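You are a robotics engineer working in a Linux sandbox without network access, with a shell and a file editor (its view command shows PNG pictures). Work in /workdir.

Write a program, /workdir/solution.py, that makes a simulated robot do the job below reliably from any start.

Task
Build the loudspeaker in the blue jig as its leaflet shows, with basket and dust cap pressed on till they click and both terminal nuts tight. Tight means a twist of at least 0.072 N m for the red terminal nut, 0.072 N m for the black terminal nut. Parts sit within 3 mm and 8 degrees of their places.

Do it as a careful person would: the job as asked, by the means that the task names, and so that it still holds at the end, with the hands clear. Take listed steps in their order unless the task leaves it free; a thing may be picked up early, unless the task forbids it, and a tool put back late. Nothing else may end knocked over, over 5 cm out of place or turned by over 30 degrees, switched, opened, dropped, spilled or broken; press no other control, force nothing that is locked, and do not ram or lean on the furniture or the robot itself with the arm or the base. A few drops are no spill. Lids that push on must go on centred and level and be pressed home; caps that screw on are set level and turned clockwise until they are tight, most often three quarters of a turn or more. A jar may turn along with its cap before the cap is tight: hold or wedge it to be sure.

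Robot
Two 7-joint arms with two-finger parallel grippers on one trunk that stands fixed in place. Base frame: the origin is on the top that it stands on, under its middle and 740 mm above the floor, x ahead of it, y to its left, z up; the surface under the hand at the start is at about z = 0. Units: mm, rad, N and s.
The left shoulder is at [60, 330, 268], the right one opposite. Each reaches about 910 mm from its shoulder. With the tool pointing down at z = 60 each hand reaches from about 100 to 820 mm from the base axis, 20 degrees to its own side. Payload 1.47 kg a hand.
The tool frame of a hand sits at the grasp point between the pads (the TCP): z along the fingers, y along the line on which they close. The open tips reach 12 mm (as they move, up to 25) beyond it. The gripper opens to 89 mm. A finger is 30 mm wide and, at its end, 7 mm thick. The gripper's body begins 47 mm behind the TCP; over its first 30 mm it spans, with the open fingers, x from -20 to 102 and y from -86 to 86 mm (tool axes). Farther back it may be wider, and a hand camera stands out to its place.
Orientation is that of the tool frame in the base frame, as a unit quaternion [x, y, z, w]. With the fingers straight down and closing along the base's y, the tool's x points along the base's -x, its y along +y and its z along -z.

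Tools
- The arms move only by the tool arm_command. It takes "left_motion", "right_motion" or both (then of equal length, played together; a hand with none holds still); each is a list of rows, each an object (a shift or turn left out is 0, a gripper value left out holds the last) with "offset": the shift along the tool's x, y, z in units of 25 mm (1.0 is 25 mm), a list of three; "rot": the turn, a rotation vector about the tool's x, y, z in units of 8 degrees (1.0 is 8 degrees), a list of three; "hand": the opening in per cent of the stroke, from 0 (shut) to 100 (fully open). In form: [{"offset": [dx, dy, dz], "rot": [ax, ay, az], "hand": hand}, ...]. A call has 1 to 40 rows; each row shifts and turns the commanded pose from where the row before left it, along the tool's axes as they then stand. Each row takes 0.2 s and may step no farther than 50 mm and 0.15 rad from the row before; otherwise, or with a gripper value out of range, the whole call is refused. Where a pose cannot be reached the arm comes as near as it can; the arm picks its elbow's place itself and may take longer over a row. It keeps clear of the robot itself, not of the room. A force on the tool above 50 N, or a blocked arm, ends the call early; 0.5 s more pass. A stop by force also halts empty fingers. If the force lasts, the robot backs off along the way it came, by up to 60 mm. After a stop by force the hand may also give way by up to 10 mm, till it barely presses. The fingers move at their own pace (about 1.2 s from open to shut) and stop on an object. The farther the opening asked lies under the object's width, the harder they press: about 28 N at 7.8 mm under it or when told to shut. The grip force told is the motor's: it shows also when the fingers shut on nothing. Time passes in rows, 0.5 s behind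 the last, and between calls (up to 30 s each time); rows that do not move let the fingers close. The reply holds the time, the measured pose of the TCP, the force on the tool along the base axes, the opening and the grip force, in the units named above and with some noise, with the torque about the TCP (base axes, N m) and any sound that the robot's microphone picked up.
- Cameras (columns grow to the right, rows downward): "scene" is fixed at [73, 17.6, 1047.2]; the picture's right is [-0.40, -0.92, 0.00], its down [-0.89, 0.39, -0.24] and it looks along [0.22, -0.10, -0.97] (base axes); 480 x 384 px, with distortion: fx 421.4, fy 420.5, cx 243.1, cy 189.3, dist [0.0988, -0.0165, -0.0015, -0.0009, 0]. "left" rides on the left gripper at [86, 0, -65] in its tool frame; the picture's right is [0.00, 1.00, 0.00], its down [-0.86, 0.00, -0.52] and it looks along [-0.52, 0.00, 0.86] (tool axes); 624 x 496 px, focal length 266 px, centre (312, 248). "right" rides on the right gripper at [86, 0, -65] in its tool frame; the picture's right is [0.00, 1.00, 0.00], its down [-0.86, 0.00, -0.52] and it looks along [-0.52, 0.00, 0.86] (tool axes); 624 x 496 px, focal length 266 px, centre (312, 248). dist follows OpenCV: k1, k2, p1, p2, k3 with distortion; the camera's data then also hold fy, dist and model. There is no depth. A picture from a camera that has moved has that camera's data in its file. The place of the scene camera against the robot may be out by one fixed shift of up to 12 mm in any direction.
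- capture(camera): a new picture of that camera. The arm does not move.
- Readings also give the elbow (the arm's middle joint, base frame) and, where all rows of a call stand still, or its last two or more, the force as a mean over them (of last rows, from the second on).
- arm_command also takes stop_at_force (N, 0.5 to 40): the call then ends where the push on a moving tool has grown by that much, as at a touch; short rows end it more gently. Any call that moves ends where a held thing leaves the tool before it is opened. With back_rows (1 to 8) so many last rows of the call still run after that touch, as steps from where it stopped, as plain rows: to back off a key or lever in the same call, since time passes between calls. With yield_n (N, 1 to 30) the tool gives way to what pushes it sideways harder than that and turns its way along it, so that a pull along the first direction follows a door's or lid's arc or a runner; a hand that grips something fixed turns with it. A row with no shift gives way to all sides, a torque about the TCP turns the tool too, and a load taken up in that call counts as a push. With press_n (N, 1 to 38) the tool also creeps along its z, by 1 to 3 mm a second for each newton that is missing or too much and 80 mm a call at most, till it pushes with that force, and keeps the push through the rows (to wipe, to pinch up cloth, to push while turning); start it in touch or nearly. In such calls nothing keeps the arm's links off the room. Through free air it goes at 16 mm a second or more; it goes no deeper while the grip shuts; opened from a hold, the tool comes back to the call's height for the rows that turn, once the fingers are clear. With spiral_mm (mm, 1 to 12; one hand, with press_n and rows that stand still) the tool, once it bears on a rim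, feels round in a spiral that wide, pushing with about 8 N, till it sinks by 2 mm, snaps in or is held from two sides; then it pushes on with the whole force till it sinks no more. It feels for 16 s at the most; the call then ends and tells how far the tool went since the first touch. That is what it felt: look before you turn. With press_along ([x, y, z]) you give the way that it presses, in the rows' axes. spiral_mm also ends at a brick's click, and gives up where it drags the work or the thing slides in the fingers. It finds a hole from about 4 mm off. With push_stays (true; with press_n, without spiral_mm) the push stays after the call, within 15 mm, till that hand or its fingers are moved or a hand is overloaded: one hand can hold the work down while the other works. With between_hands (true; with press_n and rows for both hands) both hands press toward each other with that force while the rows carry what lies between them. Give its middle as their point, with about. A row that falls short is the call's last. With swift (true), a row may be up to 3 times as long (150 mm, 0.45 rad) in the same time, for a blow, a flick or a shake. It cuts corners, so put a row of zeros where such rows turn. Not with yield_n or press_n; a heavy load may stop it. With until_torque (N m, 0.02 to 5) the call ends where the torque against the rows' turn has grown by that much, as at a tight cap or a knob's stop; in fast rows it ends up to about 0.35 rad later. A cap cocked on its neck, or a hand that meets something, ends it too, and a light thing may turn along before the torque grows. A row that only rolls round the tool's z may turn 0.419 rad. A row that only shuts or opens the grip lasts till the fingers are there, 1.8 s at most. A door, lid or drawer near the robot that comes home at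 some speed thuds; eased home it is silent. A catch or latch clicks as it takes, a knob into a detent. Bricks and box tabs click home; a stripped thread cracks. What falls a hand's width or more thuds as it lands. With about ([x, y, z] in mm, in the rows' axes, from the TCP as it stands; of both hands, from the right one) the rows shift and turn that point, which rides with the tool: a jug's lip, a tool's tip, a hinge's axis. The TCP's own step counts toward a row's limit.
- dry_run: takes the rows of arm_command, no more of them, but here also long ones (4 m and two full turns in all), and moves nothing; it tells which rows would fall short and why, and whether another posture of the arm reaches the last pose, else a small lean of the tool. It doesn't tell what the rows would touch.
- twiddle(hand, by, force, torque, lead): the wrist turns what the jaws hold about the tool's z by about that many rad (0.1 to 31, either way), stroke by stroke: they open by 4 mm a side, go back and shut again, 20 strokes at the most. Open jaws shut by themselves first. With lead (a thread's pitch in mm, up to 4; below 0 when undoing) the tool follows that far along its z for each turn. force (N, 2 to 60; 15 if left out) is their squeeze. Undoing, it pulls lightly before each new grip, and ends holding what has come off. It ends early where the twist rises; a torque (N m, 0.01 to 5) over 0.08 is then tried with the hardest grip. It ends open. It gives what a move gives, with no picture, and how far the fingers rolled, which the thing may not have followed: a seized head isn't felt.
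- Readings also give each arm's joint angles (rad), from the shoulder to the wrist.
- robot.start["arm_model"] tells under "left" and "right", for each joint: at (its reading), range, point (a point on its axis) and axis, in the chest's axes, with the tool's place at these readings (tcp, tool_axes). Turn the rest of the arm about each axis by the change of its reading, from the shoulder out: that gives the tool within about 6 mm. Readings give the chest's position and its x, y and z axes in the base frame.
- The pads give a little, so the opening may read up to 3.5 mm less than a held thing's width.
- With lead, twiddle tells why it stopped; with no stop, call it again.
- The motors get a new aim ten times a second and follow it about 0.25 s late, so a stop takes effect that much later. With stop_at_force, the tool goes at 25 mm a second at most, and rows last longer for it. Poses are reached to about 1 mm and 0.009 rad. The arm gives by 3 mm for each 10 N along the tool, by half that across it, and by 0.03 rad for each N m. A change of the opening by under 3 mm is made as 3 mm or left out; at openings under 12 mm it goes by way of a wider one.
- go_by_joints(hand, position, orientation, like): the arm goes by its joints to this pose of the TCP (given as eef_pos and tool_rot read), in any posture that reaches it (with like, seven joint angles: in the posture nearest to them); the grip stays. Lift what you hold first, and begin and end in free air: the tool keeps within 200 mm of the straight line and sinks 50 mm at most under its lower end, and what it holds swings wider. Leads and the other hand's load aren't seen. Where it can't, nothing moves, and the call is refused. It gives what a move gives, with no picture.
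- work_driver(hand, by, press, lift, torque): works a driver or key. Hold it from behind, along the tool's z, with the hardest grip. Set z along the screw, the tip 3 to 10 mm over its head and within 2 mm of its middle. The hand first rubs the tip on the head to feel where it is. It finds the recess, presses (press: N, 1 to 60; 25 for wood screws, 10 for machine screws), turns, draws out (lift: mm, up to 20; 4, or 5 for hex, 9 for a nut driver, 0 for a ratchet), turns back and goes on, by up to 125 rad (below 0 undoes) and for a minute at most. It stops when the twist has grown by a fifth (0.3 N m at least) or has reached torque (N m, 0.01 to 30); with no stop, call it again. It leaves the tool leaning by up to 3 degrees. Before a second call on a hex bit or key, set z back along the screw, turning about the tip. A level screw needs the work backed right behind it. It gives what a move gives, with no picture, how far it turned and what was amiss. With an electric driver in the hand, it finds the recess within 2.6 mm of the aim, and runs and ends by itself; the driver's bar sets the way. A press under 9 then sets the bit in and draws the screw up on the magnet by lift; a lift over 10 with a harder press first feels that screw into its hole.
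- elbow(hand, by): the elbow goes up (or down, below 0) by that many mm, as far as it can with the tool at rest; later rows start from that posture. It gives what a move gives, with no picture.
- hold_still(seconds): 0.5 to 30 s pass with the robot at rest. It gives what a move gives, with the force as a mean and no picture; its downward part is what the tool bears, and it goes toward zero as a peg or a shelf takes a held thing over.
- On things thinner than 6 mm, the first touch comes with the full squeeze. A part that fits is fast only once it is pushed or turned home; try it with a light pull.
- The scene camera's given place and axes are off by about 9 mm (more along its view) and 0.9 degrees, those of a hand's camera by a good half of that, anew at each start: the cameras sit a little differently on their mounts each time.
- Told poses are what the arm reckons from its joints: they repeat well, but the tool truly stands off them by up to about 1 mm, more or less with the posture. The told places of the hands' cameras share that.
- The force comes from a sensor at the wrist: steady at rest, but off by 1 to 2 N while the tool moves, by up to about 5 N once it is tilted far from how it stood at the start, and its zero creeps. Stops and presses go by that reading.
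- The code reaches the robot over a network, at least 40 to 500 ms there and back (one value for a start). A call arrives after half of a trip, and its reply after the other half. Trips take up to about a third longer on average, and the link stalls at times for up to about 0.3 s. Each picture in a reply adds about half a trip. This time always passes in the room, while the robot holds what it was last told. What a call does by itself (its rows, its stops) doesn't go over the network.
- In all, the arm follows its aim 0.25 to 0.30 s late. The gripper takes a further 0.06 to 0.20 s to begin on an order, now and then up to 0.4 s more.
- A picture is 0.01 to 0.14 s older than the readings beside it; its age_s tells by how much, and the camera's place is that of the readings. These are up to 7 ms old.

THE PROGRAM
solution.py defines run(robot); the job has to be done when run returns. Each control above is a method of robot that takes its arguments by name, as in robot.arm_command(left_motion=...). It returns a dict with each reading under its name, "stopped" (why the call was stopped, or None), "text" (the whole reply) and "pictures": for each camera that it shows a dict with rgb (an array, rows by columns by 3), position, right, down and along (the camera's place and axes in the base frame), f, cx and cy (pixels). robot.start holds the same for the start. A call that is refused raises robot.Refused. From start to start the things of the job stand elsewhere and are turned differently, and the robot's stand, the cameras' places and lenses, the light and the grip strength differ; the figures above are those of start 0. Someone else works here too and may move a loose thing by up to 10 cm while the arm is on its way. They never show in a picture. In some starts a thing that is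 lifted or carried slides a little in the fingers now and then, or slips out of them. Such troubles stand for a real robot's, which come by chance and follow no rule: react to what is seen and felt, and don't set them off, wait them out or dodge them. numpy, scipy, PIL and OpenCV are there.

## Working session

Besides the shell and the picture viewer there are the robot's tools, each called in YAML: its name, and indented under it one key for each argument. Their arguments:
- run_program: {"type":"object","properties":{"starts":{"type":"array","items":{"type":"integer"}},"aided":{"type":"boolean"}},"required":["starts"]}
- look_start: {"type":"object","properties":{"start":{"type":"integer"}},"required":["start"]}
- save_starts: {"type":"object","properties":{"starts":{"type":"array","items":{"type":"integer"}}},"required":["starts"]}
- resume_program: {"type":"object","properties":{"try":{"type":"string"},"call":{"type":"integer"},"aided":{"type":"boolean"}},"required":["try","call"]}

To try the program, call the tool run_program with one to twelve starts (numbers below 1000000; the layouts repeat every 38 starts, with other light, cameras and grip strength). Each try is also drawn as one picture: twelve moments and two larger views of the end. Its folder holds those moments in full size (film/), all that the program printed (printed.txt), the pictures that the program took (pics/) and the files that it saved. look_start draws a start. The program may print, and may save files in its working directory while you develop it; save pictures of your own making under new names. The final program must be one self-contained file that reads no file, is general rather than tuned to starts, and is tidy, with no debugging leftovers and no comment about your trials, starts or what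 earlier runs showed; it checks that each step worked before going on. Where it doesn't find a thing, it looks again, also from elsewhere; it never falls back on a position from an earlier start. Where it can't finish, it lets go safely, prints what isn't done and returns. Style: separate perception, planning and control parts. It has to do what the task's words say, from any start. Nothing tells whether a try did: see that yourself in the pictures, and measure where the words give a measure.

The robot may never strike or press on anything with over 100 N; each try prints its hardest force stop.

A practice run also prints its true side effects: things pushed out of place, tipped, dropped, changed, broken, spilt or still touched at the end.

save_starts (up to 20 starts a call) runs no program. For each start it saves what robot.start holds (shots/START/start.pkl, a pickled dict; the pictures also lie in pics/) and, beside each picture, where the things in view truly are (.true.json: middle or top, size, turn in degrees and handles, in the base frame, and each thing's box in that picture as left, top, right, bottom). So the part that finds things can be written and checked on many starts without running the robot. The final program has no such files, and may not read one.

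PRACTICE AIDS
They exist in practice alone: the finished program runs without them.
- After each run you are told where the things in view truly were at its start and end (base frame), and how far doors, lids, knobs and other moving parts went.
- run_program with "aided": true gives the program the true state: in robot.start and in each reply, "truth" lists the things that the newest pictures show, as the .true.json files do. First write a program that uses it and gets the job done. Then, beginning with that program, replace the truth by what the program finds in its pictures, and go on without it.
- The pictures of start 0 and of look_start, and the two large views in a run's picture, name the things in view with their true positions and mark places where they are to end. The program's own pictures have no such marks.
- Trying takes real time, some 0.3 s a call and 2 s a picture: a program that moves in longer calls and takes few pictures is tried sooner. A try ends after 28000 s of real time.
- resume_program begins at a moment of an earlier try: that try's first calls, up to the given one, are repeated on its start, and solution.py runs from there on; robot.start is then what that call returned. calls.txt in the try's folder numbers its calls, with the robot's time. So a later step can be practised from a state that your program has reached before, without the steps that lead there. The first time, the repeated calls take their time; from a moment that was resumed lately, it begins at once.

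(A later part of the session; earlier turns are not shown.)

run_program:
  starts: [114,115,116,117,118,119,120,121,122,123,124,125]

```text
start 114: the program ran to its end; ended at 1554 s after 890 calls; force stops 0; side effects: none; picture: runs/046_start114/film.png
truly, at the start (base frame, mm): pole plate middle [240.0, 29.0, 11.0], turned 51.0 degrees; copper ring middle [498.0, -86.0, 3.0], turned 72.0 degrees; ring magnet middle [448.0, 63.0, 6.0], turned -177.0 degrees; top plate middle [176.0, -175.0, 6.0], turned 107.0 degrees; black terminal collar middle [285.0, -262.0, 4.0], turned 87.0 degrees; yellow spider middle [190.0, -253.0, 4.0], turned 1.0 degrees; speaker cone middle [349.0, -366.0, 24.0], turned 25.0 degrees; gasket segment middle [363.0, -472.0, 5.0], turned 7.0 degrees; gasket segment middle [227.0, -429.0, 5.0], turned -1.0 degrees; gasket segment middle [348.0, -262.0, 5.0], turned -176.0 degrees; speaker basket middle [402.0, 196.0, 29.0], turned -84.0 degrees; red terminal nut middle [330.0, -52.0, 6.0], turned 47.0 degrees; black terminal nut middle [271.0, -211.0, 6.0], turned -49.0 degrees; dust cap middle [260.0, -47.0, 7.0], turned -137.0 degrees; loudspeaker leaflet middle [647.0, -114.0, 133.0], turned -90.0 degrees; cone stand middle [490.0, -380.0, 12.0], turned -90.0 degrees
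truly, at the end (base frame, mm): copper ring middle [386.0, -135.0, 17.0], turned 73.0 degrees; ring magnet middle [386.0, -136.0, 17.0], turned 168.0 degrees; speaker cone middle [385.0, -136.0, 47.0], turned 89.0 degrees; gasket segment middle [336.0, -135.0, 73.0], turned 89.0 degrees; gasket segment middle [386.0, -186.0, 73.0], turned 179.0 degrees; gasket segment middle [386.0, -86.0, 73.0], turned -1.0 degrees; gasket segment middle [436.0, -137.0, 73.0], turned -91.0 degrees; speaker basket middle [373.0, -136.0, 57.0], turned -91.0 degrees; red terminal nut middle [308.0, -116.0, 81.0], turned 15.0 degrees; black terminal nut middle [307.0, -152.0, 81.0], turned -9.0 degrees; dust cap middle [385.0, -136.0, 66.0], turned -122.0 degrees; loudspeaker leaflet middle [647.0, -114.0, 133.0], turned -90.0 degrees; two-way speaker leaflet middle [639.0, 590.0, 133.0], turned -90.0 degrees; cone stand middle [490.0, -380.0, 12.0], turned -90.0 degrees; damping block middle [490.0, 470.0, 15.0], turned -90.0 degrees; square woofer middle [375.0, 440.0, 28.0], turned -90.0 degrees
Trouble: the fingers do not hold the ring magnet.
Moving the cone out of the way.
Drawing the gasket segment into the open.
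Drawing the gasket segment into the open.
The loudspeaker is built.
cpu 126

start 115: the program ran to its end; ended at 1420 s after 833 calls; force stops 0; side effects: none; picture: runs/046_start115/film.png
truly, at the start (base frame, mm): pole plate middle [215.0, 104.0, 11.0], turned -177.0 degrees; copper ring middle [332.0, 225.0, 3.0], turned 61.0 degrees; ring magnet middle [405.0, 224.0, 6.0], turned -64.0 degrees; top plate middle [210.0, 223.0, 6.0], turned -156.0 degrees; red terminal collar middle [284.0, -221.0, 4.0], turned -158.0 degrees; black terminal collar middle [457.0, -88.0, 4.0], turned 125.0 degrees; yellow spider middle [220.0, -15.0, 4.0], turned -95.0 degrees; speaker cone middle [341.0, -330.0, 24.0], turned -141.0 degrees; gasket segment middle [211.0, -306.0, 5.0], turned -83.0 degrees; gasket segment middle [318.0, -422.0, 5.0], turned -93.0 degrees; gasket segment middle [263.0, -295.0, 5.0], turned 86.0 degrees; gasket segment middle [393.0, -281.0, 5.0], turned 22.0 degrees; speaker basket middle [393.0, 40.0, 29.0], turned -65.0 degrees; red terminal nut middle [118.0, -158.0, 6.0], turned -35.0 degrees; black terminal nut middle [268.0, -462.0, 6.0], turned 167.0 degrees; dust cap middle [384.0, -215.0, 7.0], turned -46.0 degrees
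truly, at the end (base frame, mm): pole plate middle [385.0, -134.0, 17.0], turned 157.0 degrees; copper ring middle [385.0, -134.0, 17.0], turned 20.0 degrees; ring magnet middle [385.0, -134.0, 17.0], turned -78.0 degrees; top plate middle [385.0, -134.0, 26.0], turned 133.0 degrees; red terminal collar middle [307.0, -117.0, 71.0], turned -132.0 degrees; black terminal collar middle [308.0, -153.0, 71.0], turned 17.0 degrees; yellow spider middle [385.0, -134.0, 44.0], turned -124.0 degrees; speaker cone middle [385.0, -134.0, 47.0], turned 20.0 degrees; gasket segment middle [435.0, -133.0, 73.0], turned -90.0 degrees; gasket segment middle [385.0, -84.0, 73.0], turned 0.0 degrees; gasket segment middle [335.0, -134.0, 73.0], turned 90.0 degrees; gasket segment middle [385.0, -184.0, 73.0], turned -179.0 degrees; speaker basket middle [372.0, -134.0, 57.0], turned -89.0 degrees; red terminal nut middle [307.0, -117.0, 81.0], turned -43.0 degrees; black terminal nut middle [307.0, -153.0, 81.0], turned -35.0 degrees; dust cap middle [385.0, -134.0, 68.0], turned 0.0 degrees
The basket has slid in the fingers.
The gasket segment has slid in the fingers.
Drawing the gasket segment into the open.
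The loudspeaker is built.
cpu 116

start 116: the program ran to its end; ended at 1526 s after 807 calls; force stops 0; side effects: none; picture: runs/046_start116/film.png
truly, at the start (base frame, mm): pole plate middle [156.0, -130.0, 11.0], turned 93.0 degrees; copper ring middle [471.0, -254.0, 3.0], turned 30.0 degrees; ring magnet middle [127.0, -21.0, 6.0], turned -160.0 degrees; top plate middle [459.0, -385.0, 6.0], turned 89.0 degrees; red terminal collar middle [386.0, -428.0, 4.0], turned -14.0 degrees; black terminal collar middle [496.0, -295.0, 4.0], turned -169.0 degrees; yellow spider middle [274.0, -399.0, 4.0], turned -90.0 degrees; speaker cone middle [439.0, -534.0, 24.0], turned 0.0 degrees; gasket segment middle [284.0, -493.0, 5.0], turned -179.0 degrees; gasket segment middle [198.0, -276.0, 5.0], turned 144.0 degrees; gasket segment middle [310.0, -548.0, 5.0], turned -9.0 degrees; speaker basket middle [448.0, 29.0, 29.0], turned 170.0 degrees; red terminal nut middle [239.0, -147.0, 6.0], turned 157.0 degrees; black terminal nut middle [510.0, -203.0, 6.0], turned -145.0 degrees; dust cap middle [347.0, -358.0, 7.0], turned -137.0 degrees; cone stand middle [490.0, -480.0, 12.0], turned -90.0 degrees
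truly, at the end (base frame, mm): copper ring middle [385.0, -236.0, 17.0], turned 31.0 degrees; ring magnet middle [385.0, -236.0, 17.0], turned 153.0 degrees; top plate middle [386.0, -236.0, 26.0], turned 104.0 degrees; red terminal collar middle [308.0, -216.0, 71.0], turned 103.0 degrees; black terminal collar middle [308.0, -252.0, 71.0], turned 129.0 degrees; yellow spider middle [386.0, -236.0, 44.0], turned -31.0 degrees; speaker cone middle [385.0, -236.0, 47.0], turned 23.0 degrees; gasket segment middle [387.0, -187.0, 73.0], turned -1.0 degrees; gasket segment middle [435.0, -238.0, 73.0], turned -91.0 degrees; gasket segment middle [384.0, -287.0, 73.0], turned 179.0 degrees; gasket segment middle [343.0, -238.0, 76.0], turned 112.0 degrees; speaker basket middle [373.0, -236.0, 57.0], turned -91.0 degrees; red terminal nut middle [308.0, -216.0, 81.0], turned 74.0 degrees; black terminal nut middle [307.0, -252.0, 81.0], turned 115.0 degrees; dust cap middle [385.0, -236.0, 66.0], turned -107.0 degrees; loudspeaker leaflet middle [639.0, -235.0, 133.0], turned -90.0 degrees
Drawing the gasket segment into the open.
The gasket segment has slid in the fingers.
The loudspeaker is built.
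cpu 108

start 117: the program ran to its end; ended at 2055 s after 1109 calls; force stops 0; side effects: none; picture: runs/046_start117/film.png
truly, at the start (base frame, mm): pole plate middle [262.0, -225.0, 11.0], turned -46.0 degrees; copper ring middle [120.0, -214.0, 3.0], turned 158.0 degrees; ring magnet middle [402.0, -173.0, 6.0], turned -122.0 degrees; top plate middle [198.0, -317.0, 6.0], turned -75.0 degrees; red terminal collar middle [402.0, -577.0, 4.0], turned 74.0 degrees; black terminal collar middle [514.0, -458.0, 4.0], turned 92.0 degrees; yellow spider middle [435.0, -475.0, 4.0], turned -117.0 degrees; speaker cone middle [166.0, -551.0, 24.0], turned -38.0 degrees; gasket segment middle [425.0, -670.0, 5.0], turned 157.0 degrees; gasket segment middle [217.0, -609.0, 5.0], turned 117.0 degrees; gasket segment middle [458.0, -409.0, 5.0], turned -178.0 degrees; gasket segment middle [320.0, -560.0, 5.0], turned -69.0 degrees; speaker basket middle [341.0, -4.0, 29.0], turned -100.0 degrees; red terminal nut middle [172.0, -423.0, 6.0], turned 150.0 degrees; black terminal nut middle [332.0, -417.0, 6.0], turned 169.0 degrees; dust cap middle [500.0, -272.0, 7.0], turned -30.0 degrees
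truly, at the end (base frame, mm): ring magnet middle [385.0, -335.0, 17.0], turned -159.0 degrees; red terminal collar middle [286.0, -287.0, 79.0], turned -166.0 degrees; black terminal collar middle [286.0, -322.0, 85.0], turned 165.0 degrees; speaker cone middle [361.0, -309.0, 51.0], turned 27.0 degrees; gasket segment middle [449.0, -324.0, 5.0], turned -79.0 degrees; gasket segment middle [498.0, -339.0, 5.0], turned -105.0 degrees; gasket segment middle [314.0, -304.0, 81.0], turned 89.0 degrees; gasket segment middle [363.0, -256.0, 69.0], turned 0.0 degrees; speaker basket middle [349.0, -308.0, 62.0], turned -90.0 degrees; red terminal nut middle [286.0, -285.0, 89.0], turned -114.0 degrees; black terminal nut middle [286.0, -321.0, 95.0], turned 176.0 degrees; dust cap middle [362.0, -306.0, 71.0], turned -17.0 degrees; loudspeaker leaflet middle [644.0, -356.0, 133.0], turned -90.0 degrees; two-way speaker leaflet middle [639.0, 390.0, 133.0], turned -90.0 degrees; cone stand middle [490.0, -580.0, 12.0], turned -90.0 degrees; open speaker cabinet middle [360.0, 390.0, 49.0], turned -90.0 degrees
Trouble: the black nut is not where it was.
Trouble: the black nut is not where it was.
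Drawing the gasket segment into the open.
The gasket segment has slid in the fingers.
Trouble: stopped in row 1 (right hand): the force on the tool changed by as much as was asked.
Trouble: stopped in row 1 (right hand): the force on the tool changed by as much as was asked.
Trouble: stopped in row 1 (right hand): the force on the tool changed by as much as was asked.
Trouble: stopped in row 1 (right hand): the force on the tool changed by as much as was asked.
Trouble: stopped in row 1 (right hand): the force on the tool changed by as much as was asked.
Trouble: stopped in row 1 (right hand): the force on the tool changed by as much as was asked.
Trouble: stopped in row 1 (right hand): the force on the tool changed by as much as was asked.
Trouble: stopped in row 1 (right hand): the force on the tool changed by as much as was asked.
Trouble: stopped in row 1 (right hand): the force on the tool changed by as much as was asked.
Trouble: stopped in row 1 (right hand): the force on the tool changed by as much as was asked.
Trouble: the gasket segment does not sit right.
Drawing the gasket segment into the open.
Trouble: the gasket segment does not sit right.
Giving up: too many tries failed.
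Not done: gasket segment, gasket segment
cpu 143

start 118: the program ran to its end; ended at 1471 s after 893 calls; force stops 0; side effects: none; picture: runs/046_start118/film.png
truly, at the start (base frame, mm): pole plate middle [280.0, -32.0, 11.0], turned -25.0 degrees; copper ring middle [220.0, -234.0, 3.0], turned 6.0 degrees; ring magnet middle [259.0, 203.0, 6.0], turned -178.0 degrees; top plate middle [476.0, -256.0, 6.0], turned 64.0 degrees; red terminal collar middle [378.0, 15.0, 4.0], turned -69.0 degrees; black terminal collar middle [544.0, -452.0, 4.0], turned -9.0 degrees; yellow spider middle [391.0, -246.0, 4.0], turned -92.0 degrees; speaker cone middle [282.0, -406.0, 24.0], turned 176.0 degrees; gasket segment middle [114.0, -223.0, 5.0], turned 118.0 degrees; gasket segment middle [302.0, -279.0, 5.0], turned 44.0 degrees; gasket segment middle [147.0, -396.0, 5.0], turned -75.0 degrees; gasket segment middle [221.0, -146.0, 5.0], turned 53.0 degrees; speaker basket middle [417.0, 195.0, 29.0], turned 80.0 degrees; red terminal nut middle [559.0, -404.0, 6.0], turned -132.0 degrees; black terminal nut middle [453.0, -74.0, 6.0], turned 28.0 degrees; dust cap middle [490.0, -145.0, 7.0], turned 9.0 degrees
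truly, at the end (base frame, mm): pole plate middle [385.0, -135.0, 17.0], turned -69.0 degrees; ring magnet middle [385.0, -136.0, 17.0], turned 124.0 degrees; top plate middle [385.0, -136.0, 26.0], turned 92.0 degrees; red terminal collar middle [307.0, -116.0, 71.0], turned -59.0 degrees; black terminal collar middle [306.0, -152.0, 71.0], turned 175.0 degrees; yellow spider middle [385.0, -136.0, 44.0], turned -58.0 degrees; speaker cone middle [385.0, -136.0, 47.0], turned -139.0 degrees; gasket segment middle [334.0, -135.0, 73.0], turned 89.0 degrees; gasket segment middle [434.0, -137.0, 73.0], turned -91.0 degrees; gasket segment middle [384.0, -186.0, 73.0], turned 179.0 degrees; gasket segment middle [385.0, -86.0, 73.0], turned -1.0 degrees; speaker basket middle [372.0, -136.0, 57.0], turned -91.0 degrees; red terminal nut middle [307.0, -116.0, 81.0], turned -95.0 degrees; black terminal nut middle [306.0, -152.0, 81.0], turned 59.0 degrees; dust cap middle [385.0, -136.0, 66.0], turned 39.0 degrees; loudspeaker leaflet middle [648.0, -133.0, 133.0], turned -90.0 degrees
Trouble: the fingers do not hold the spider.
Drawing the gasket segment into the open.
Drawing the gasket segment into the open.
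Drawing the gasket segment into the open.
The loudspeaker is built.
cpu 127

start 119: the program ran to its end; ended at 1994 s after 1049 calls; force stops 0; side effects: none; picture: runs/046_start119/film.png
truly, at the start (base frame, mm): pole plate middle [159.0, -268.0, 11.0], turned 96.0 degrees; copper ring middle [214.0, 58.0, 3.0], turned -111.0 degrees; ring magnet middle [222.0, 133.0, 6.0], turned -25.0 degrees; top plate middle [187.0, -20.0, 6.0], turned -166.0 degrees; red terminal collar middle [362.0, -348.0, 4.0], turned 131.0 degrees; black terminal collar middle [255.0, -119.0, 4.0], turned 124.0 degrees; yellow spider middle [413.0, -260.0, 4.0], turned -91.0 degrees; speaker cone middle [391.0, -227.0, 25.0], turned -67.0 degrees; gasket segment middle [167.0, -161.0, 5.0], turned 162.0 degrees; gasket segment middle [467.0, -42.0, 5.0], turned 122.0 degrees; gasket segment middle [213.0, -428.0, 5.0], turned 119.0 degrees; gasket segment middle [280.0, -292.0, 5.0], turned -96.0 degrees; speaker basket middle [355.0, 145.0, 29.0], turned -169.0 degrees; red terminal nut middle [334.0, -395.0, 6.0], turned 1.0 degrees; black terminal nut middle [343.0, -42.0, 6.0], turned 162.0 degrees; dust cap middle [255.0, -63.0, 7.0], turned 173.0 degrees
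truly, at the end (base frame, mm): red terminal collar middle [307.0, -116.0, 71.0], turned 103.0 degrees; speaker cone middle [385.0, -136.0, 47.0], turned -117.0 degrees; gasket segment middle [199.0, -108.0, 11.0], turned 68.0 degrees; gasket segment middle [474.0, -44.0, 5.0], turned 107.0 degrees; gasket segment middle [213.0, -428.0, 5.0], turned 119.0 degrees; gasket segment middle [280.0, -292.0, 5.0], turned -96.0 degrees; speaker basket middle [372.0, -136.0, 57.0], turned -91.0 degrees; red terminal nut middle [307.0, -117.0, 81.0], turned 83.0 degrees; black terminal nut middle [307.0, -153.0, 81.0], turned 6.0 degrees; dust cap middle [385.0, -135.0, 68.0], turned -172.0 degrees; loudspeaker leaflet middle [642.0, -76.0, 133.0], turned -89.0 degrees; two-way speaker leaflet middle [639.0, 590.0, 133.0], turned -90.0 degrees; cone stand middle [490.0, -380.0, 12.0], turned -90.0 degrees; damping block middle [490.0, 470.0, 15.0], turned -90.0 degrees; square woofer middle [375.0, 440.0, 28.0], turned -90.0 degrees; damping block middle [490.0, 400.0, 15.0], turned -90.0 degrees
Trouble: the fingers do not hold the pole plate.
Trouble: stopped in row 6 (right hand): the held thing left the tool.
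Trouble: stopped (right hand): the held thing left the tool.
Moving the cone out of the way.
Trouble: the black nut does not sit right.
Moving the cone out of the way.
Trouble: the black nut is not where it was.
Trouble: the black nut does not sit right.
Trouble: stopped (right hand): the held thing left the tool.
Trouble: stopped (right hand): the arm was blocked (forearm on something outside).
Trouble: stopped (right hand): the arm was blocked (forearm on something outside).
Trouble: stopped (right hand): the arm was blocked (forearm on something outside).
Trouble: stopped (right hand): the arm was blocked (forearm on something outside).
Trouble: stopped (right hand): the arm was blocked (forearm on something outside).
Trouble: stopped (right hand): the arm was blocked (forearm on something outside).
Trouble: stopped (right hand): the arm was blocked (forearm on something outside).
Trouble: stopped (right hand): the arm was blocked (forearm on something outside).
Trouble: stopped (right hand): the arm was blocked (forearm on something outside).
Trouble: stopped (right hand): the arm was blocked (forearm on something outside).
Trouble: stopped (right hand): the arm was blocked (forearm on something outside).
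Trouble: stopped (right hand): the arm was blocked (forearm on something outside).
Giving up: too many tries failed.
Not done: gasket segment, gasket segment, gasket segment, gasket segment
cpu 162

start 120: the program ran to its end; ended at 1327 s after 813 calls; force stops 0; side effects: none; picture: runs/046_start120/film.png
truly, at the start (base frame, mm): pole plate middle [102.0, -186.0, 11.0], turned 176.0 degrees; copper ring middle [420.0, -256.0, 3.0], turned -15.0 degrees; ring magnet middle [234.0, -180.0, 6.0], turned 10.0 degrees; top plate middle [289.0, -9.0, 6.0], turned -140.0 degrees; red terminal collar middle [243.0, -268.0, 4.0], turned -72.0 degrees; black terminal collar middle [379.0, -622.0, 4.0], turned -137.0 degrees; yellow spider middle [109.0, -648.0, 4.0], turned -39.0 degrees; speaker cone middle [71.0, -515.0, 24.0], turned -55.0 degrees; gasket segment middle [250.0, -587.0, 5.0], turned -57.0 degrees; gasket segment middle [567.0, -679.0, 5.0], turned -53.0 degrees; gasket segment middle [166.0, -487.0, 5.0], turned -102.0 degrees; gasket segment middle [421.0, -328.0, 5.0], turned 54.0 degrees; speaker basket middle [397.0, -157.0, 29.0], turned -91.0 degrees; red terminal nut middle [181.0, -329.0, 6.0], turned -46.0 degrees; black terminal nut middle [364.0, -517.0, 6.0], turned 43.0 degrees; dust cap middle [316.0, -634.0, 7.0], turned -104.0 degrees
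truly, at the end (base frame, mm): copper ring middle [335.0, -386.0, 17.0], turned -45.0 degrees; ring magnet middle [335.0, -386.0, 17.0], turned -22.0 degrees; top plate middle [335.0, -387.0, 26.0], turned 158.0 degrees; red terminal collar middle [257.0, -366.0, 71.0], turned -3.0 degrees; black terminal collar middle [256.0, -402.0, 71.0], turned -45.0 degrees; speaker cone middle [335.0, -386.0, 47.0], turned 106.0 degrees; gasket segment middle [385.0, -387.0, 73.0], turned -91.0 degrees; gasket segment middle [334.0, -436.0, 73.0], turned 179.0 degrees; gasket segment middle [285.0, -385.0, 73.0], turned 89.0 degrees; gasket segment middle [336.0, -337.0, 73.0], turned 0.0 degrees; speaker basket middle [322.0, -386.0, 57.0], turned -92.0 degrees; red terminal nut middle [257.0, -366.0, 81.0], turned 0.0 degrees; black terminal nut middle [256.0, -402.0, 81.0], turned 34.0 degrees; dust cap middle [335.0, -386.0, 66.0], turned -45.0 degrees; loudspeaker leaflet middle [598.0, -379.0, 133.0], turned -91.0 degrees; two-way speaker leaflet middle [589.0, 340.0, 133.0], turned -90.0 degrees
Trouble: the fingers do not hold the pole plate.
The basket has slid in the fingers.
The loudspeaker is built.
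cpu 111

start 121: the program ran to its end; ended at 1794 s after 902 calls; force stops 0; side effects: none; picture: runs/046_start121/film.png
truly, at the start (base frame, mm): pole plate middle [244.0, -74.0, 11.0], turned -89.0 degrees; copper ring middle [227.0, -142.0, 3.0], turned -74.0 degrees; ring magnet middle [263.0, 134.0, 6.0], turned -148.0 degrees; top plate middle [94.0, -234.0, 6.0], turned 48.0 degrees; red terminal collar middle [174.0, -428.0, 4.0], turned 73.0 degrees; black terminal collar middle [431.0, -112.0, 4.0], turned 64.0 degrees; yellow spider middle [165.0, -361.0, 4.0], turned -87.0 degrees; speaker cone middle [314.0, -352.0, 24.0], turned 79.0 degrees; gasket segment middle [433.0, -318.0, 5.0], turned 61.0 degrees; gasket segment middle [203.0, -264.0, 5.0], turned -75.0 degrees; speaker basket middle [413.0, 40.0, 29.0], turned -92.0 degrees; red terminal nut middle [340.0, -81.0, 6.0], turned -70.0 degrees; black terminal nut middle [409.0, -227.0, 6.0], turned -127.0 degrees; dust cap middle [149.0, -68.0, 7.0], turned 96.0 degrees; cone stand middle [440.0, -430.0, 12.0], turned -90.0 degrees; loudspeaker leaflet middle [589.0, -185.0, 133.0], turned -90.0 degrees
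truly, at the end (base frame, mm): pole plate middle [335.0, -185.0, 17.0], turned -55.0 degrees; copper ring middle [335.0, -185.0, 17.0], turned -54.0 degrees; ring magnet middle [335.0, -186.0, 17.0], turned 168.0 degrees; red terminal collar middle [258.0, -167.0, 71.0], turned -15.0 degrees; black terminal collar middle [258.0, -202.0, 71.0], turned -62.0 degrees; yellow spider middle [336.0, -185.0, 44.0], turned -27.0 degrees; speaker cone middle [335.0, -186.0, 47.0], turned 108.0 degrees; gasket segment middle [335.0, -135.0, 73.0], turned 0.0 degrees; gasket segment middle [286.0, -185.0, 73.0], turned 90.0 degrees; gasket segment middle [385.0, -185.0, 73.0], turned -90.0 degrees; gasket segment middle [335.0, -235.0, 73.0], turned 179.0 degrees; speaker basket middle [323.0, -185.0, 57.0], turned -90.0 degrees; red terminal nut middle [258.0, -167.0, 81.0], turned -103.0 degrees; black terminal nut middle [257.0, -203.0, 81.0], turned 166.0 degrees; dust cap middle [335.0, -186.0, 66.0], turned 51.0 degrees; loudspeaker leaflet middle [591.0, -184.0, 133.0], turned -90.0 degrees
Drawing the top plate into the open.
Drawing the top plate into the open.
Drawing the gasket segment into the open.
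Drawing the gasket segment into the open.
The loudspeaker is built.
cpu 178

start 122: the program ran to its end; ended at 1706 s after 960 calls; force stops 0; side effects: none; picture: runs/046_start122/film.png
truly, at the start (base frame, mm): pole plate middle [181.0, -247.0, 11.0], turned 168.0 degrees; copper ring middle [457.0, -92.0, 3.0], turned 51.0 degrees; ring magnet middle [171.0, -149.0, 6.0], turned 163.0 degrees; top plate middle [360.0, -74.0, 6.0], turned -76.0 degrees; red terminal collar middle [322.0, -460.0, 4.0], turned -77.0 degrees; black terminal collar middle [295.0, -115.0, 4.0], turned 163.0 degrees; yellow spider middle [164.0, -460.0, 4.0], turned -178.0 degrees; speaker cone middle [418.0, -335.0, 24.0], turned 116.0 degrees; gasket segment middle [249.0, -476.0, 5.0], turned 4.0 degrees; gasket segment middle [346.0, -538.0, 5.0], turned 4.0 degrees; gasket segment middle [469.0, -325.0, 5.0], turned 72.0 degrees; gasket segment middle [511.0, -550.0, 5.0], turned -10.0 degrees; speaker basket middle [377.0, 83.0, 29.0], turned 18.0 degrees; red terminal nut middle [256.0, -145.0, 6.0], turned 157.0 degrees; black terminal nut middle [281.0, -393.0, 6.0], turned 131.0 degrees; dust cap middle [480.0, -217.0, 7.0], turned -68.0 degrees
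truly, at the end (base frame, mm): pole plate middle [385.0, -235.0, 17.0], turned 5.0 degrees; copper ring middle [385.0, -235.0, 17.0], turned 38.0 degrees; ring magnet middle [385.0, -236.0, 17.0], turned 47.0 degrees; top plate middle [385.0, -236.0, 26.0], turned -108.0 degrees; red terminal collar middle [307.0, -218.0, 71.0], turned -15.0 degrees; black terminal collar middle [307.0, -253.0, 71.0], turned 86.0 degrees; yellow spider middle [385.0, -236.0, 44.0], turned -59.0 degrees; speaker cone middle [385.0, -236.0, 47.0], turned 131.0 degrees; gasket segment middle [336.0, -235.0, 73.0], turned 89.0 degrees; gasket segment middle [385.0, -187.0, 73.0], turned 0.0 degrees; gasket segment middle [385.0, -287.0, 73.0], turned 179.0 degrees; gasket segment middle [435.0, -235.0, 73.0], turned -89.0 degrees; speaker basket middle [372.0, -236.0, 57.0], turned -91.0 degrees; red terminal nut middle [307.0, -217.0, 81.0], turned 105.0 degrees; black terminal nut middle [307.0, -253.0, 81.0], turned 169.0 degrees; dust cap middle [386.0, -236.0, 68.0], turned -54.0 degrees
Moving the cone out of the way.
The gasket segment has slid in the fingers.
The gasket segment has slid in the fingers.
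Drawing the gasket segment into the open.
The gasket segment has slid in the fingers.
Drawing the gasket segment into the open.
Drawing the gasket segment into the open.
The loudspeaker is built.
cpu 138

start 123: the program ran to its end; ended at 1366 s after 826 calls; force stops 0; side effects: none; picture: runs/046_start123/film.png
truly, at the start (base frame, mm): pole plate middle [183.0, 26.0, 11.0], turned -89.0 degrees; copper ring middle [425.0, -56.0, 3.0], turned 73.0 degrees; ring magnet middle [305.0, 152.0, 6.0], turned 164.0 degrees; top plate middle [208.0, -125.0, 6.0], turned 37.0 degrees; red terminal collar middle [297.0, -90.0, 4.0], turned 19.0 degrees; black terminal collar middle [571.0, -485.0, 4.0], turned -138.0 degrees; yellow spider middle [469.0, -231.0, 4.0], turned 154.0 degrees; speaker cone middle [202.0, -287.0, 24.0], turned 71.0 degrees; gasket segment middle [307.0, -392.0, 5.0], turned -5.0 degrees; gasket segment middle [150.0, -497.0, 5.0], turned 107.0 degrees; gasket segment middle [389.0, -476.0, 5.0], turned -171.0 degrees; gasket segment middle [283.0, -471.0, 5.0], turned 104.0 degrees; speaker basket middle [451.0, 66.0, 29.0], turned -81.0 degrees; red terminal nut middle [306.0, 29.0, 6.0], turned 25.0 degrees; black terminal nut middle [408.0, -359.0, 6.0], turned 32.0 degrees; dust cap middle [486.0, -325.0, 7.0], turned -85.0 degrees
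truly, at the end (base frame, mm): copper ring middle [385.0, -185.0, 17.0], turned 60.0 degrees; ring magnet middle [385.0, -186.0, 17.0], turned 124.0 degrees; top plate middle [385.0, -186.0, 26.0], turned -11.0 degrees; red terminal collar middle [308.0, -166.0, 71.0], turned -11.0 degrees; black terminal collar middle [307.0, -202.0, 71.0], turned -151.0 degrees; yellow spider middle [385.0, -186.0, 44.0], turned 108.0 degrees; speaker cone middle [385.0, -186.0, 47.0], turned -23.0 degrees; gasket segment middle [384.0, -236.0, 73.0], turned 179.0 degrees; gasket segment middle [335.0, -185.0, 73.0], turned 89.0 degrees; gasket segment middle [386.0, -136.0, 73.0], turned -1.0 degrees; gasket segment middle [435.0, -187.0, 73.0], turned -90.0 degrees; speaker basket middle [372.0, -186.0, 57.0], turned -91.0 degrees; red terminal nut middle [307.0, -166.0, 81.0], turned -26.0 degrees; black terminal nut middle [306.0, -202.0, 81.0], turned 58.0 degrees; dust cap middle [385.0, -186.0, 68.0], turned -71.0 degrees; loudspeaker leaflet middle [650.0, -181.0, 133.0], turned -90.0 degrees
Trouble: the fingers do not hold the red collar.
Drawing the gasket segment into the open.
Drawing the gasket segment into the open.
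The gasket segment has slid in the fingers.
The loudspeaker is built.
cpu 114

start 124: the program did not end by itself; ended at 86 s after 57 calls; force stops 0; side effects: none; picture: runs/046_start124/film.png
truly, at the start (base frame, mm): pole plate middle [253.0, -250.0, 11.0], turned 116.0 degrees; copper ring middle [286.0, -344.0, 3.0], turned -87.0 degrees; ring magnet middle [353.0, -280.0, 6.0], turned 99.0 degrees; top plate middle [146.0, -222.0, 6.0], turned 33.0 degrees; red terminal collar middle [434.0, -266.0, 4.0], turned 34.0 degrees; black terminal collar middle [345.0, -773.0, 4.0], turned 97.0 degrees; yellow spider middle [445.0, -587.0, 4.0], turned -148.0 degrees; speaker cone middle [328.0, -693.0, 33.0], turned 118.0 degrees; gasket segment middle [134.0, -456.0, 5.0], turned -26.0 degrees; gasket segment middle [114.0, -678.0, 5.0], turned -161.0 degrees; gasket segment middle [323.0, -688.0, 5.0], turned -92.0 degrees; gasket segment middle [538.0, -755.0, 5.0], turned 168.0 degrees; speaker basket middle [397.0, -100.0, 29.0], turned 89.0 degrees; red terminal nut middle [104.0, -547.0, 6.0], turned -134.0 degrees; black terminal nut middle [238.0, -397.0, 6.0], turned 103.0 degrees; dust cap middle [501.0, -458.0, 7.0], turned -101.0 degrees
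truly, at the end (base frame, mm): pole plate middle [253.0, -250.0, 11.0], turned 116.0 degrees; copper ring middle [286.0, -344.0, 3.0], turned -87.0 degrees; ring magnet middle [353.0, -280.0, 6.0], turned 99.0 degrees; top plate middle [146.0, -222.0, 6.0], turned 33.0 degrees; red terminal collar middle [434.0, -266.0, 4.0], turned 34.0 degrees; yellow spider middle [445.0, -587.0, 4.0], turned -148.0 degrees; gasket segment middle [538.0, -755.0, 5.0], turned 168.0 degrees; speaker basket middle [397.0, -100.0, 29.0], turned 89.0 degrees; dust cap middle [501.0, -458.0, 7.0], turned -101.0 degrees; orange washer middle [250.0, 5.0, 3.0], turned -90.0 degrees; orange washer middle [290.0, 5.0, 3.0], turned -90.0 degrees; orange washer middle [250.0, 50.0, 3.0], turned -90.0 degrees; speaker baffle middle [360.0, 465.0, 26.0], turned -90.0 degrees; wooden brace middle [435.0, 595.0, 15.0], turned 0.0 degrees; two-way speaker leaflet middle [639.0, 290.0, 133.0], turned -90.0 degrees; brass thumb nut middle [330.0, 5.0, 6.0], turned -90.0 degrees

start 125: the program ran to its end; ended at 1555 s after 917 calls; force stops 0; side effects: none; picture: runs/046_start125/film.png
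truly, at the start (base frame, mm): pole plate middle [482.0, -100.0, 11.0], turned 8.0 degrees; copper ring middle [302.0, 251.0, 3.0], turned -106.0 degrees; ring magnet middle [289.0, -31.0, 6.0], turned -90.0 degrees; top plate middle [435.0, -8.0, 6.0], turned -72.0 degrees; red terminal collar middle [343.0, 68.0, 4.0], turned -132.0 degrees; black terminal collar middle [449.0, -201.0, 4.0], turned -70.0 degrees; speaker cone middle [281.0, -238.0, 24.0], turned 76.0 degrees; gasket segment middle [298.0, -367.0, 5.0], turned -85.0 degrees; gasket segment middle [128.0, -156.0, 5.0], turned -175.0 degrees; gasket segment middle [407.0, -431.0, 5.0], turned -124.0 degrees; speaker basket middle [500.0, 189.0, 29.0], turned 92.0 degrees; red terminal nut middle [208.0, 91.0, 6.0], turned 145.0 degrees; black terminal nut middle [196.0, -52.0, 6.0], turned 139.0 degrees; dust cap middle [599.0, -372.0, 7.0], turned -26.0 degrees; cone stand middle [490.0, -380.0, 12.0], turned -90.0 degrees; loudspeaker leaflet middle [639.0, -111.0, 133.0], turned -92.0 degrees
truly, at the end (base frame, mm): pole plate middle [385.0, -135.0, 17.0], turned 52.0 degrees; copper ring middle [386.0, -135.0, 17.0], turned -152.0 degrees; ring magnet middle [385.0, -136.0, 17.0], turned -119.0 degrees; top plate middle [386.0, -136.0, 26.0], turned -74.0 degrees; red terminal collar middle [309.0, -117.0, 71.0], turned -103.0 degrees; black terminal collar middle [308.0, -152.0, 71.0], turned -115.0 degrees; speaker cone middle [385.0, -136.0, 47.0], turned -28.0 degrees; gasket segment middle [336.0, -136.0, 73.0], turned 90.0 degrees; gasket segment middle [386.0, -87.0, 73.0], turned -1.0 degrees; gasket segment middle [435.0, -137.0, 73.0], turned -91.0 degrees; gasket segment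 middle [385.0, -186.0, 73.0], turned 179.0 degrees; speaker basket middle [373.0, -136.0, 57.0], turned -91.0 degrees; red terminal nut middle [308.0, -117.0, 81.0], turned 29.0 degrees; black terminal nut middle [307.0, -153.0, 81.0], turned 100.0 degrees; dust cap middle [385.0, -136.0, 66.0], turned -4.0 degrees; loudspeaker leaflet middle [639.0, -111.0, 133.0], turned -92.0 degrees
The ring magnet has slid in the fingers.
Drawing the spider into the open.
Trouble: stopped in row 5 (right hand): the held thing left the tool.
Trouble: stopped in row 4 (right hand): the held thing left the tool.
The loudspeaker is built.
cpu 109
```

```bash
cd /workdir; ls runs | tail -15; cat runs/046_start124/printed.txt | tail -30; tail -5 runs/046_start124/log.txt | cut -c1-400; ls runs/046_start124; wc -l src/*
```

```text
043_start104
044_start104
045_start112
046_start114
046_start115
046_start116
046_start117
046_start118
046_start119
046_start120
046_start121
046_start122
046_start123
046_start124
046_start125
52 go_by_joints {'hand': 'right', 'position': [81.45, -147.92, 190.11], 'like': [1.45, -1.14, -0.0, 2.94, -0.0, 1.34, -0.91]} -> 80.4 [81.3, -147.8, 190.3] [0.3, 0.0, 0.3] [0.0, 0.05, -0.01] 88.8 0.0 [1.438, -1.138, 0.014, 2.936, 0.012, 1.342, -0.92] []
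53 arm_command {'right_motion': (1, {})} -> 81.3 [81.4, -147.8, 190.3] [0.3, 0.0, 0.2] [-0.01, 0.04, 0.0] 88.8 0.1 [1.438, -1.138, 0.014, 2.936, 0.012, 1.342, -0.918] ["right joints allow a turn about the tool's z of: [2.618, -1.92]"]
54 capture 15
55 go_by_joints {'hand': 'right', 'position': [81.69, -148.08, 300.1], 'like': [1.45, -1.07, -0.0, 2.6, -0.0, 1.61, -3.0]} -> 84.8 [81.4, -148.1, 300.2] [-0.1, 0.0, 0.5] [-0.01, 0.0, -0.01] 88.8 0.0 [1.464, -1.07, -0.005, 2.597, -0.007, 1.613, -2.991] []
56 arm_command {'right_motion': (1, {})} -> 85.7 [81.4, -148.1, 300.2] [-0.2, -0.1, 0.4] [0.01, -0.02, 0.0] 88.8 0.1 [1.464, -1.07, -0.005, 2.599, -0.007, 1.613, -2.99] ["right joints allow a turn about the tool's z of: [4.014, -1.222]"]
calls.txt
film
film.png
log.txt
pics
printed.txt
solution.py
   115 src/a_geometry.py
   297 src/b_models.py
   281 src/c_vision.py
   252 src/d_finding.py
   144 src/e_scene.py
   301 src/f_planning.py
   323 src/g_grasps.py
   148 src/h_arm.py
   126 src/i_looking.py
   241 src/j_handling.py
   274 src/k_task.py
  2502 total
```

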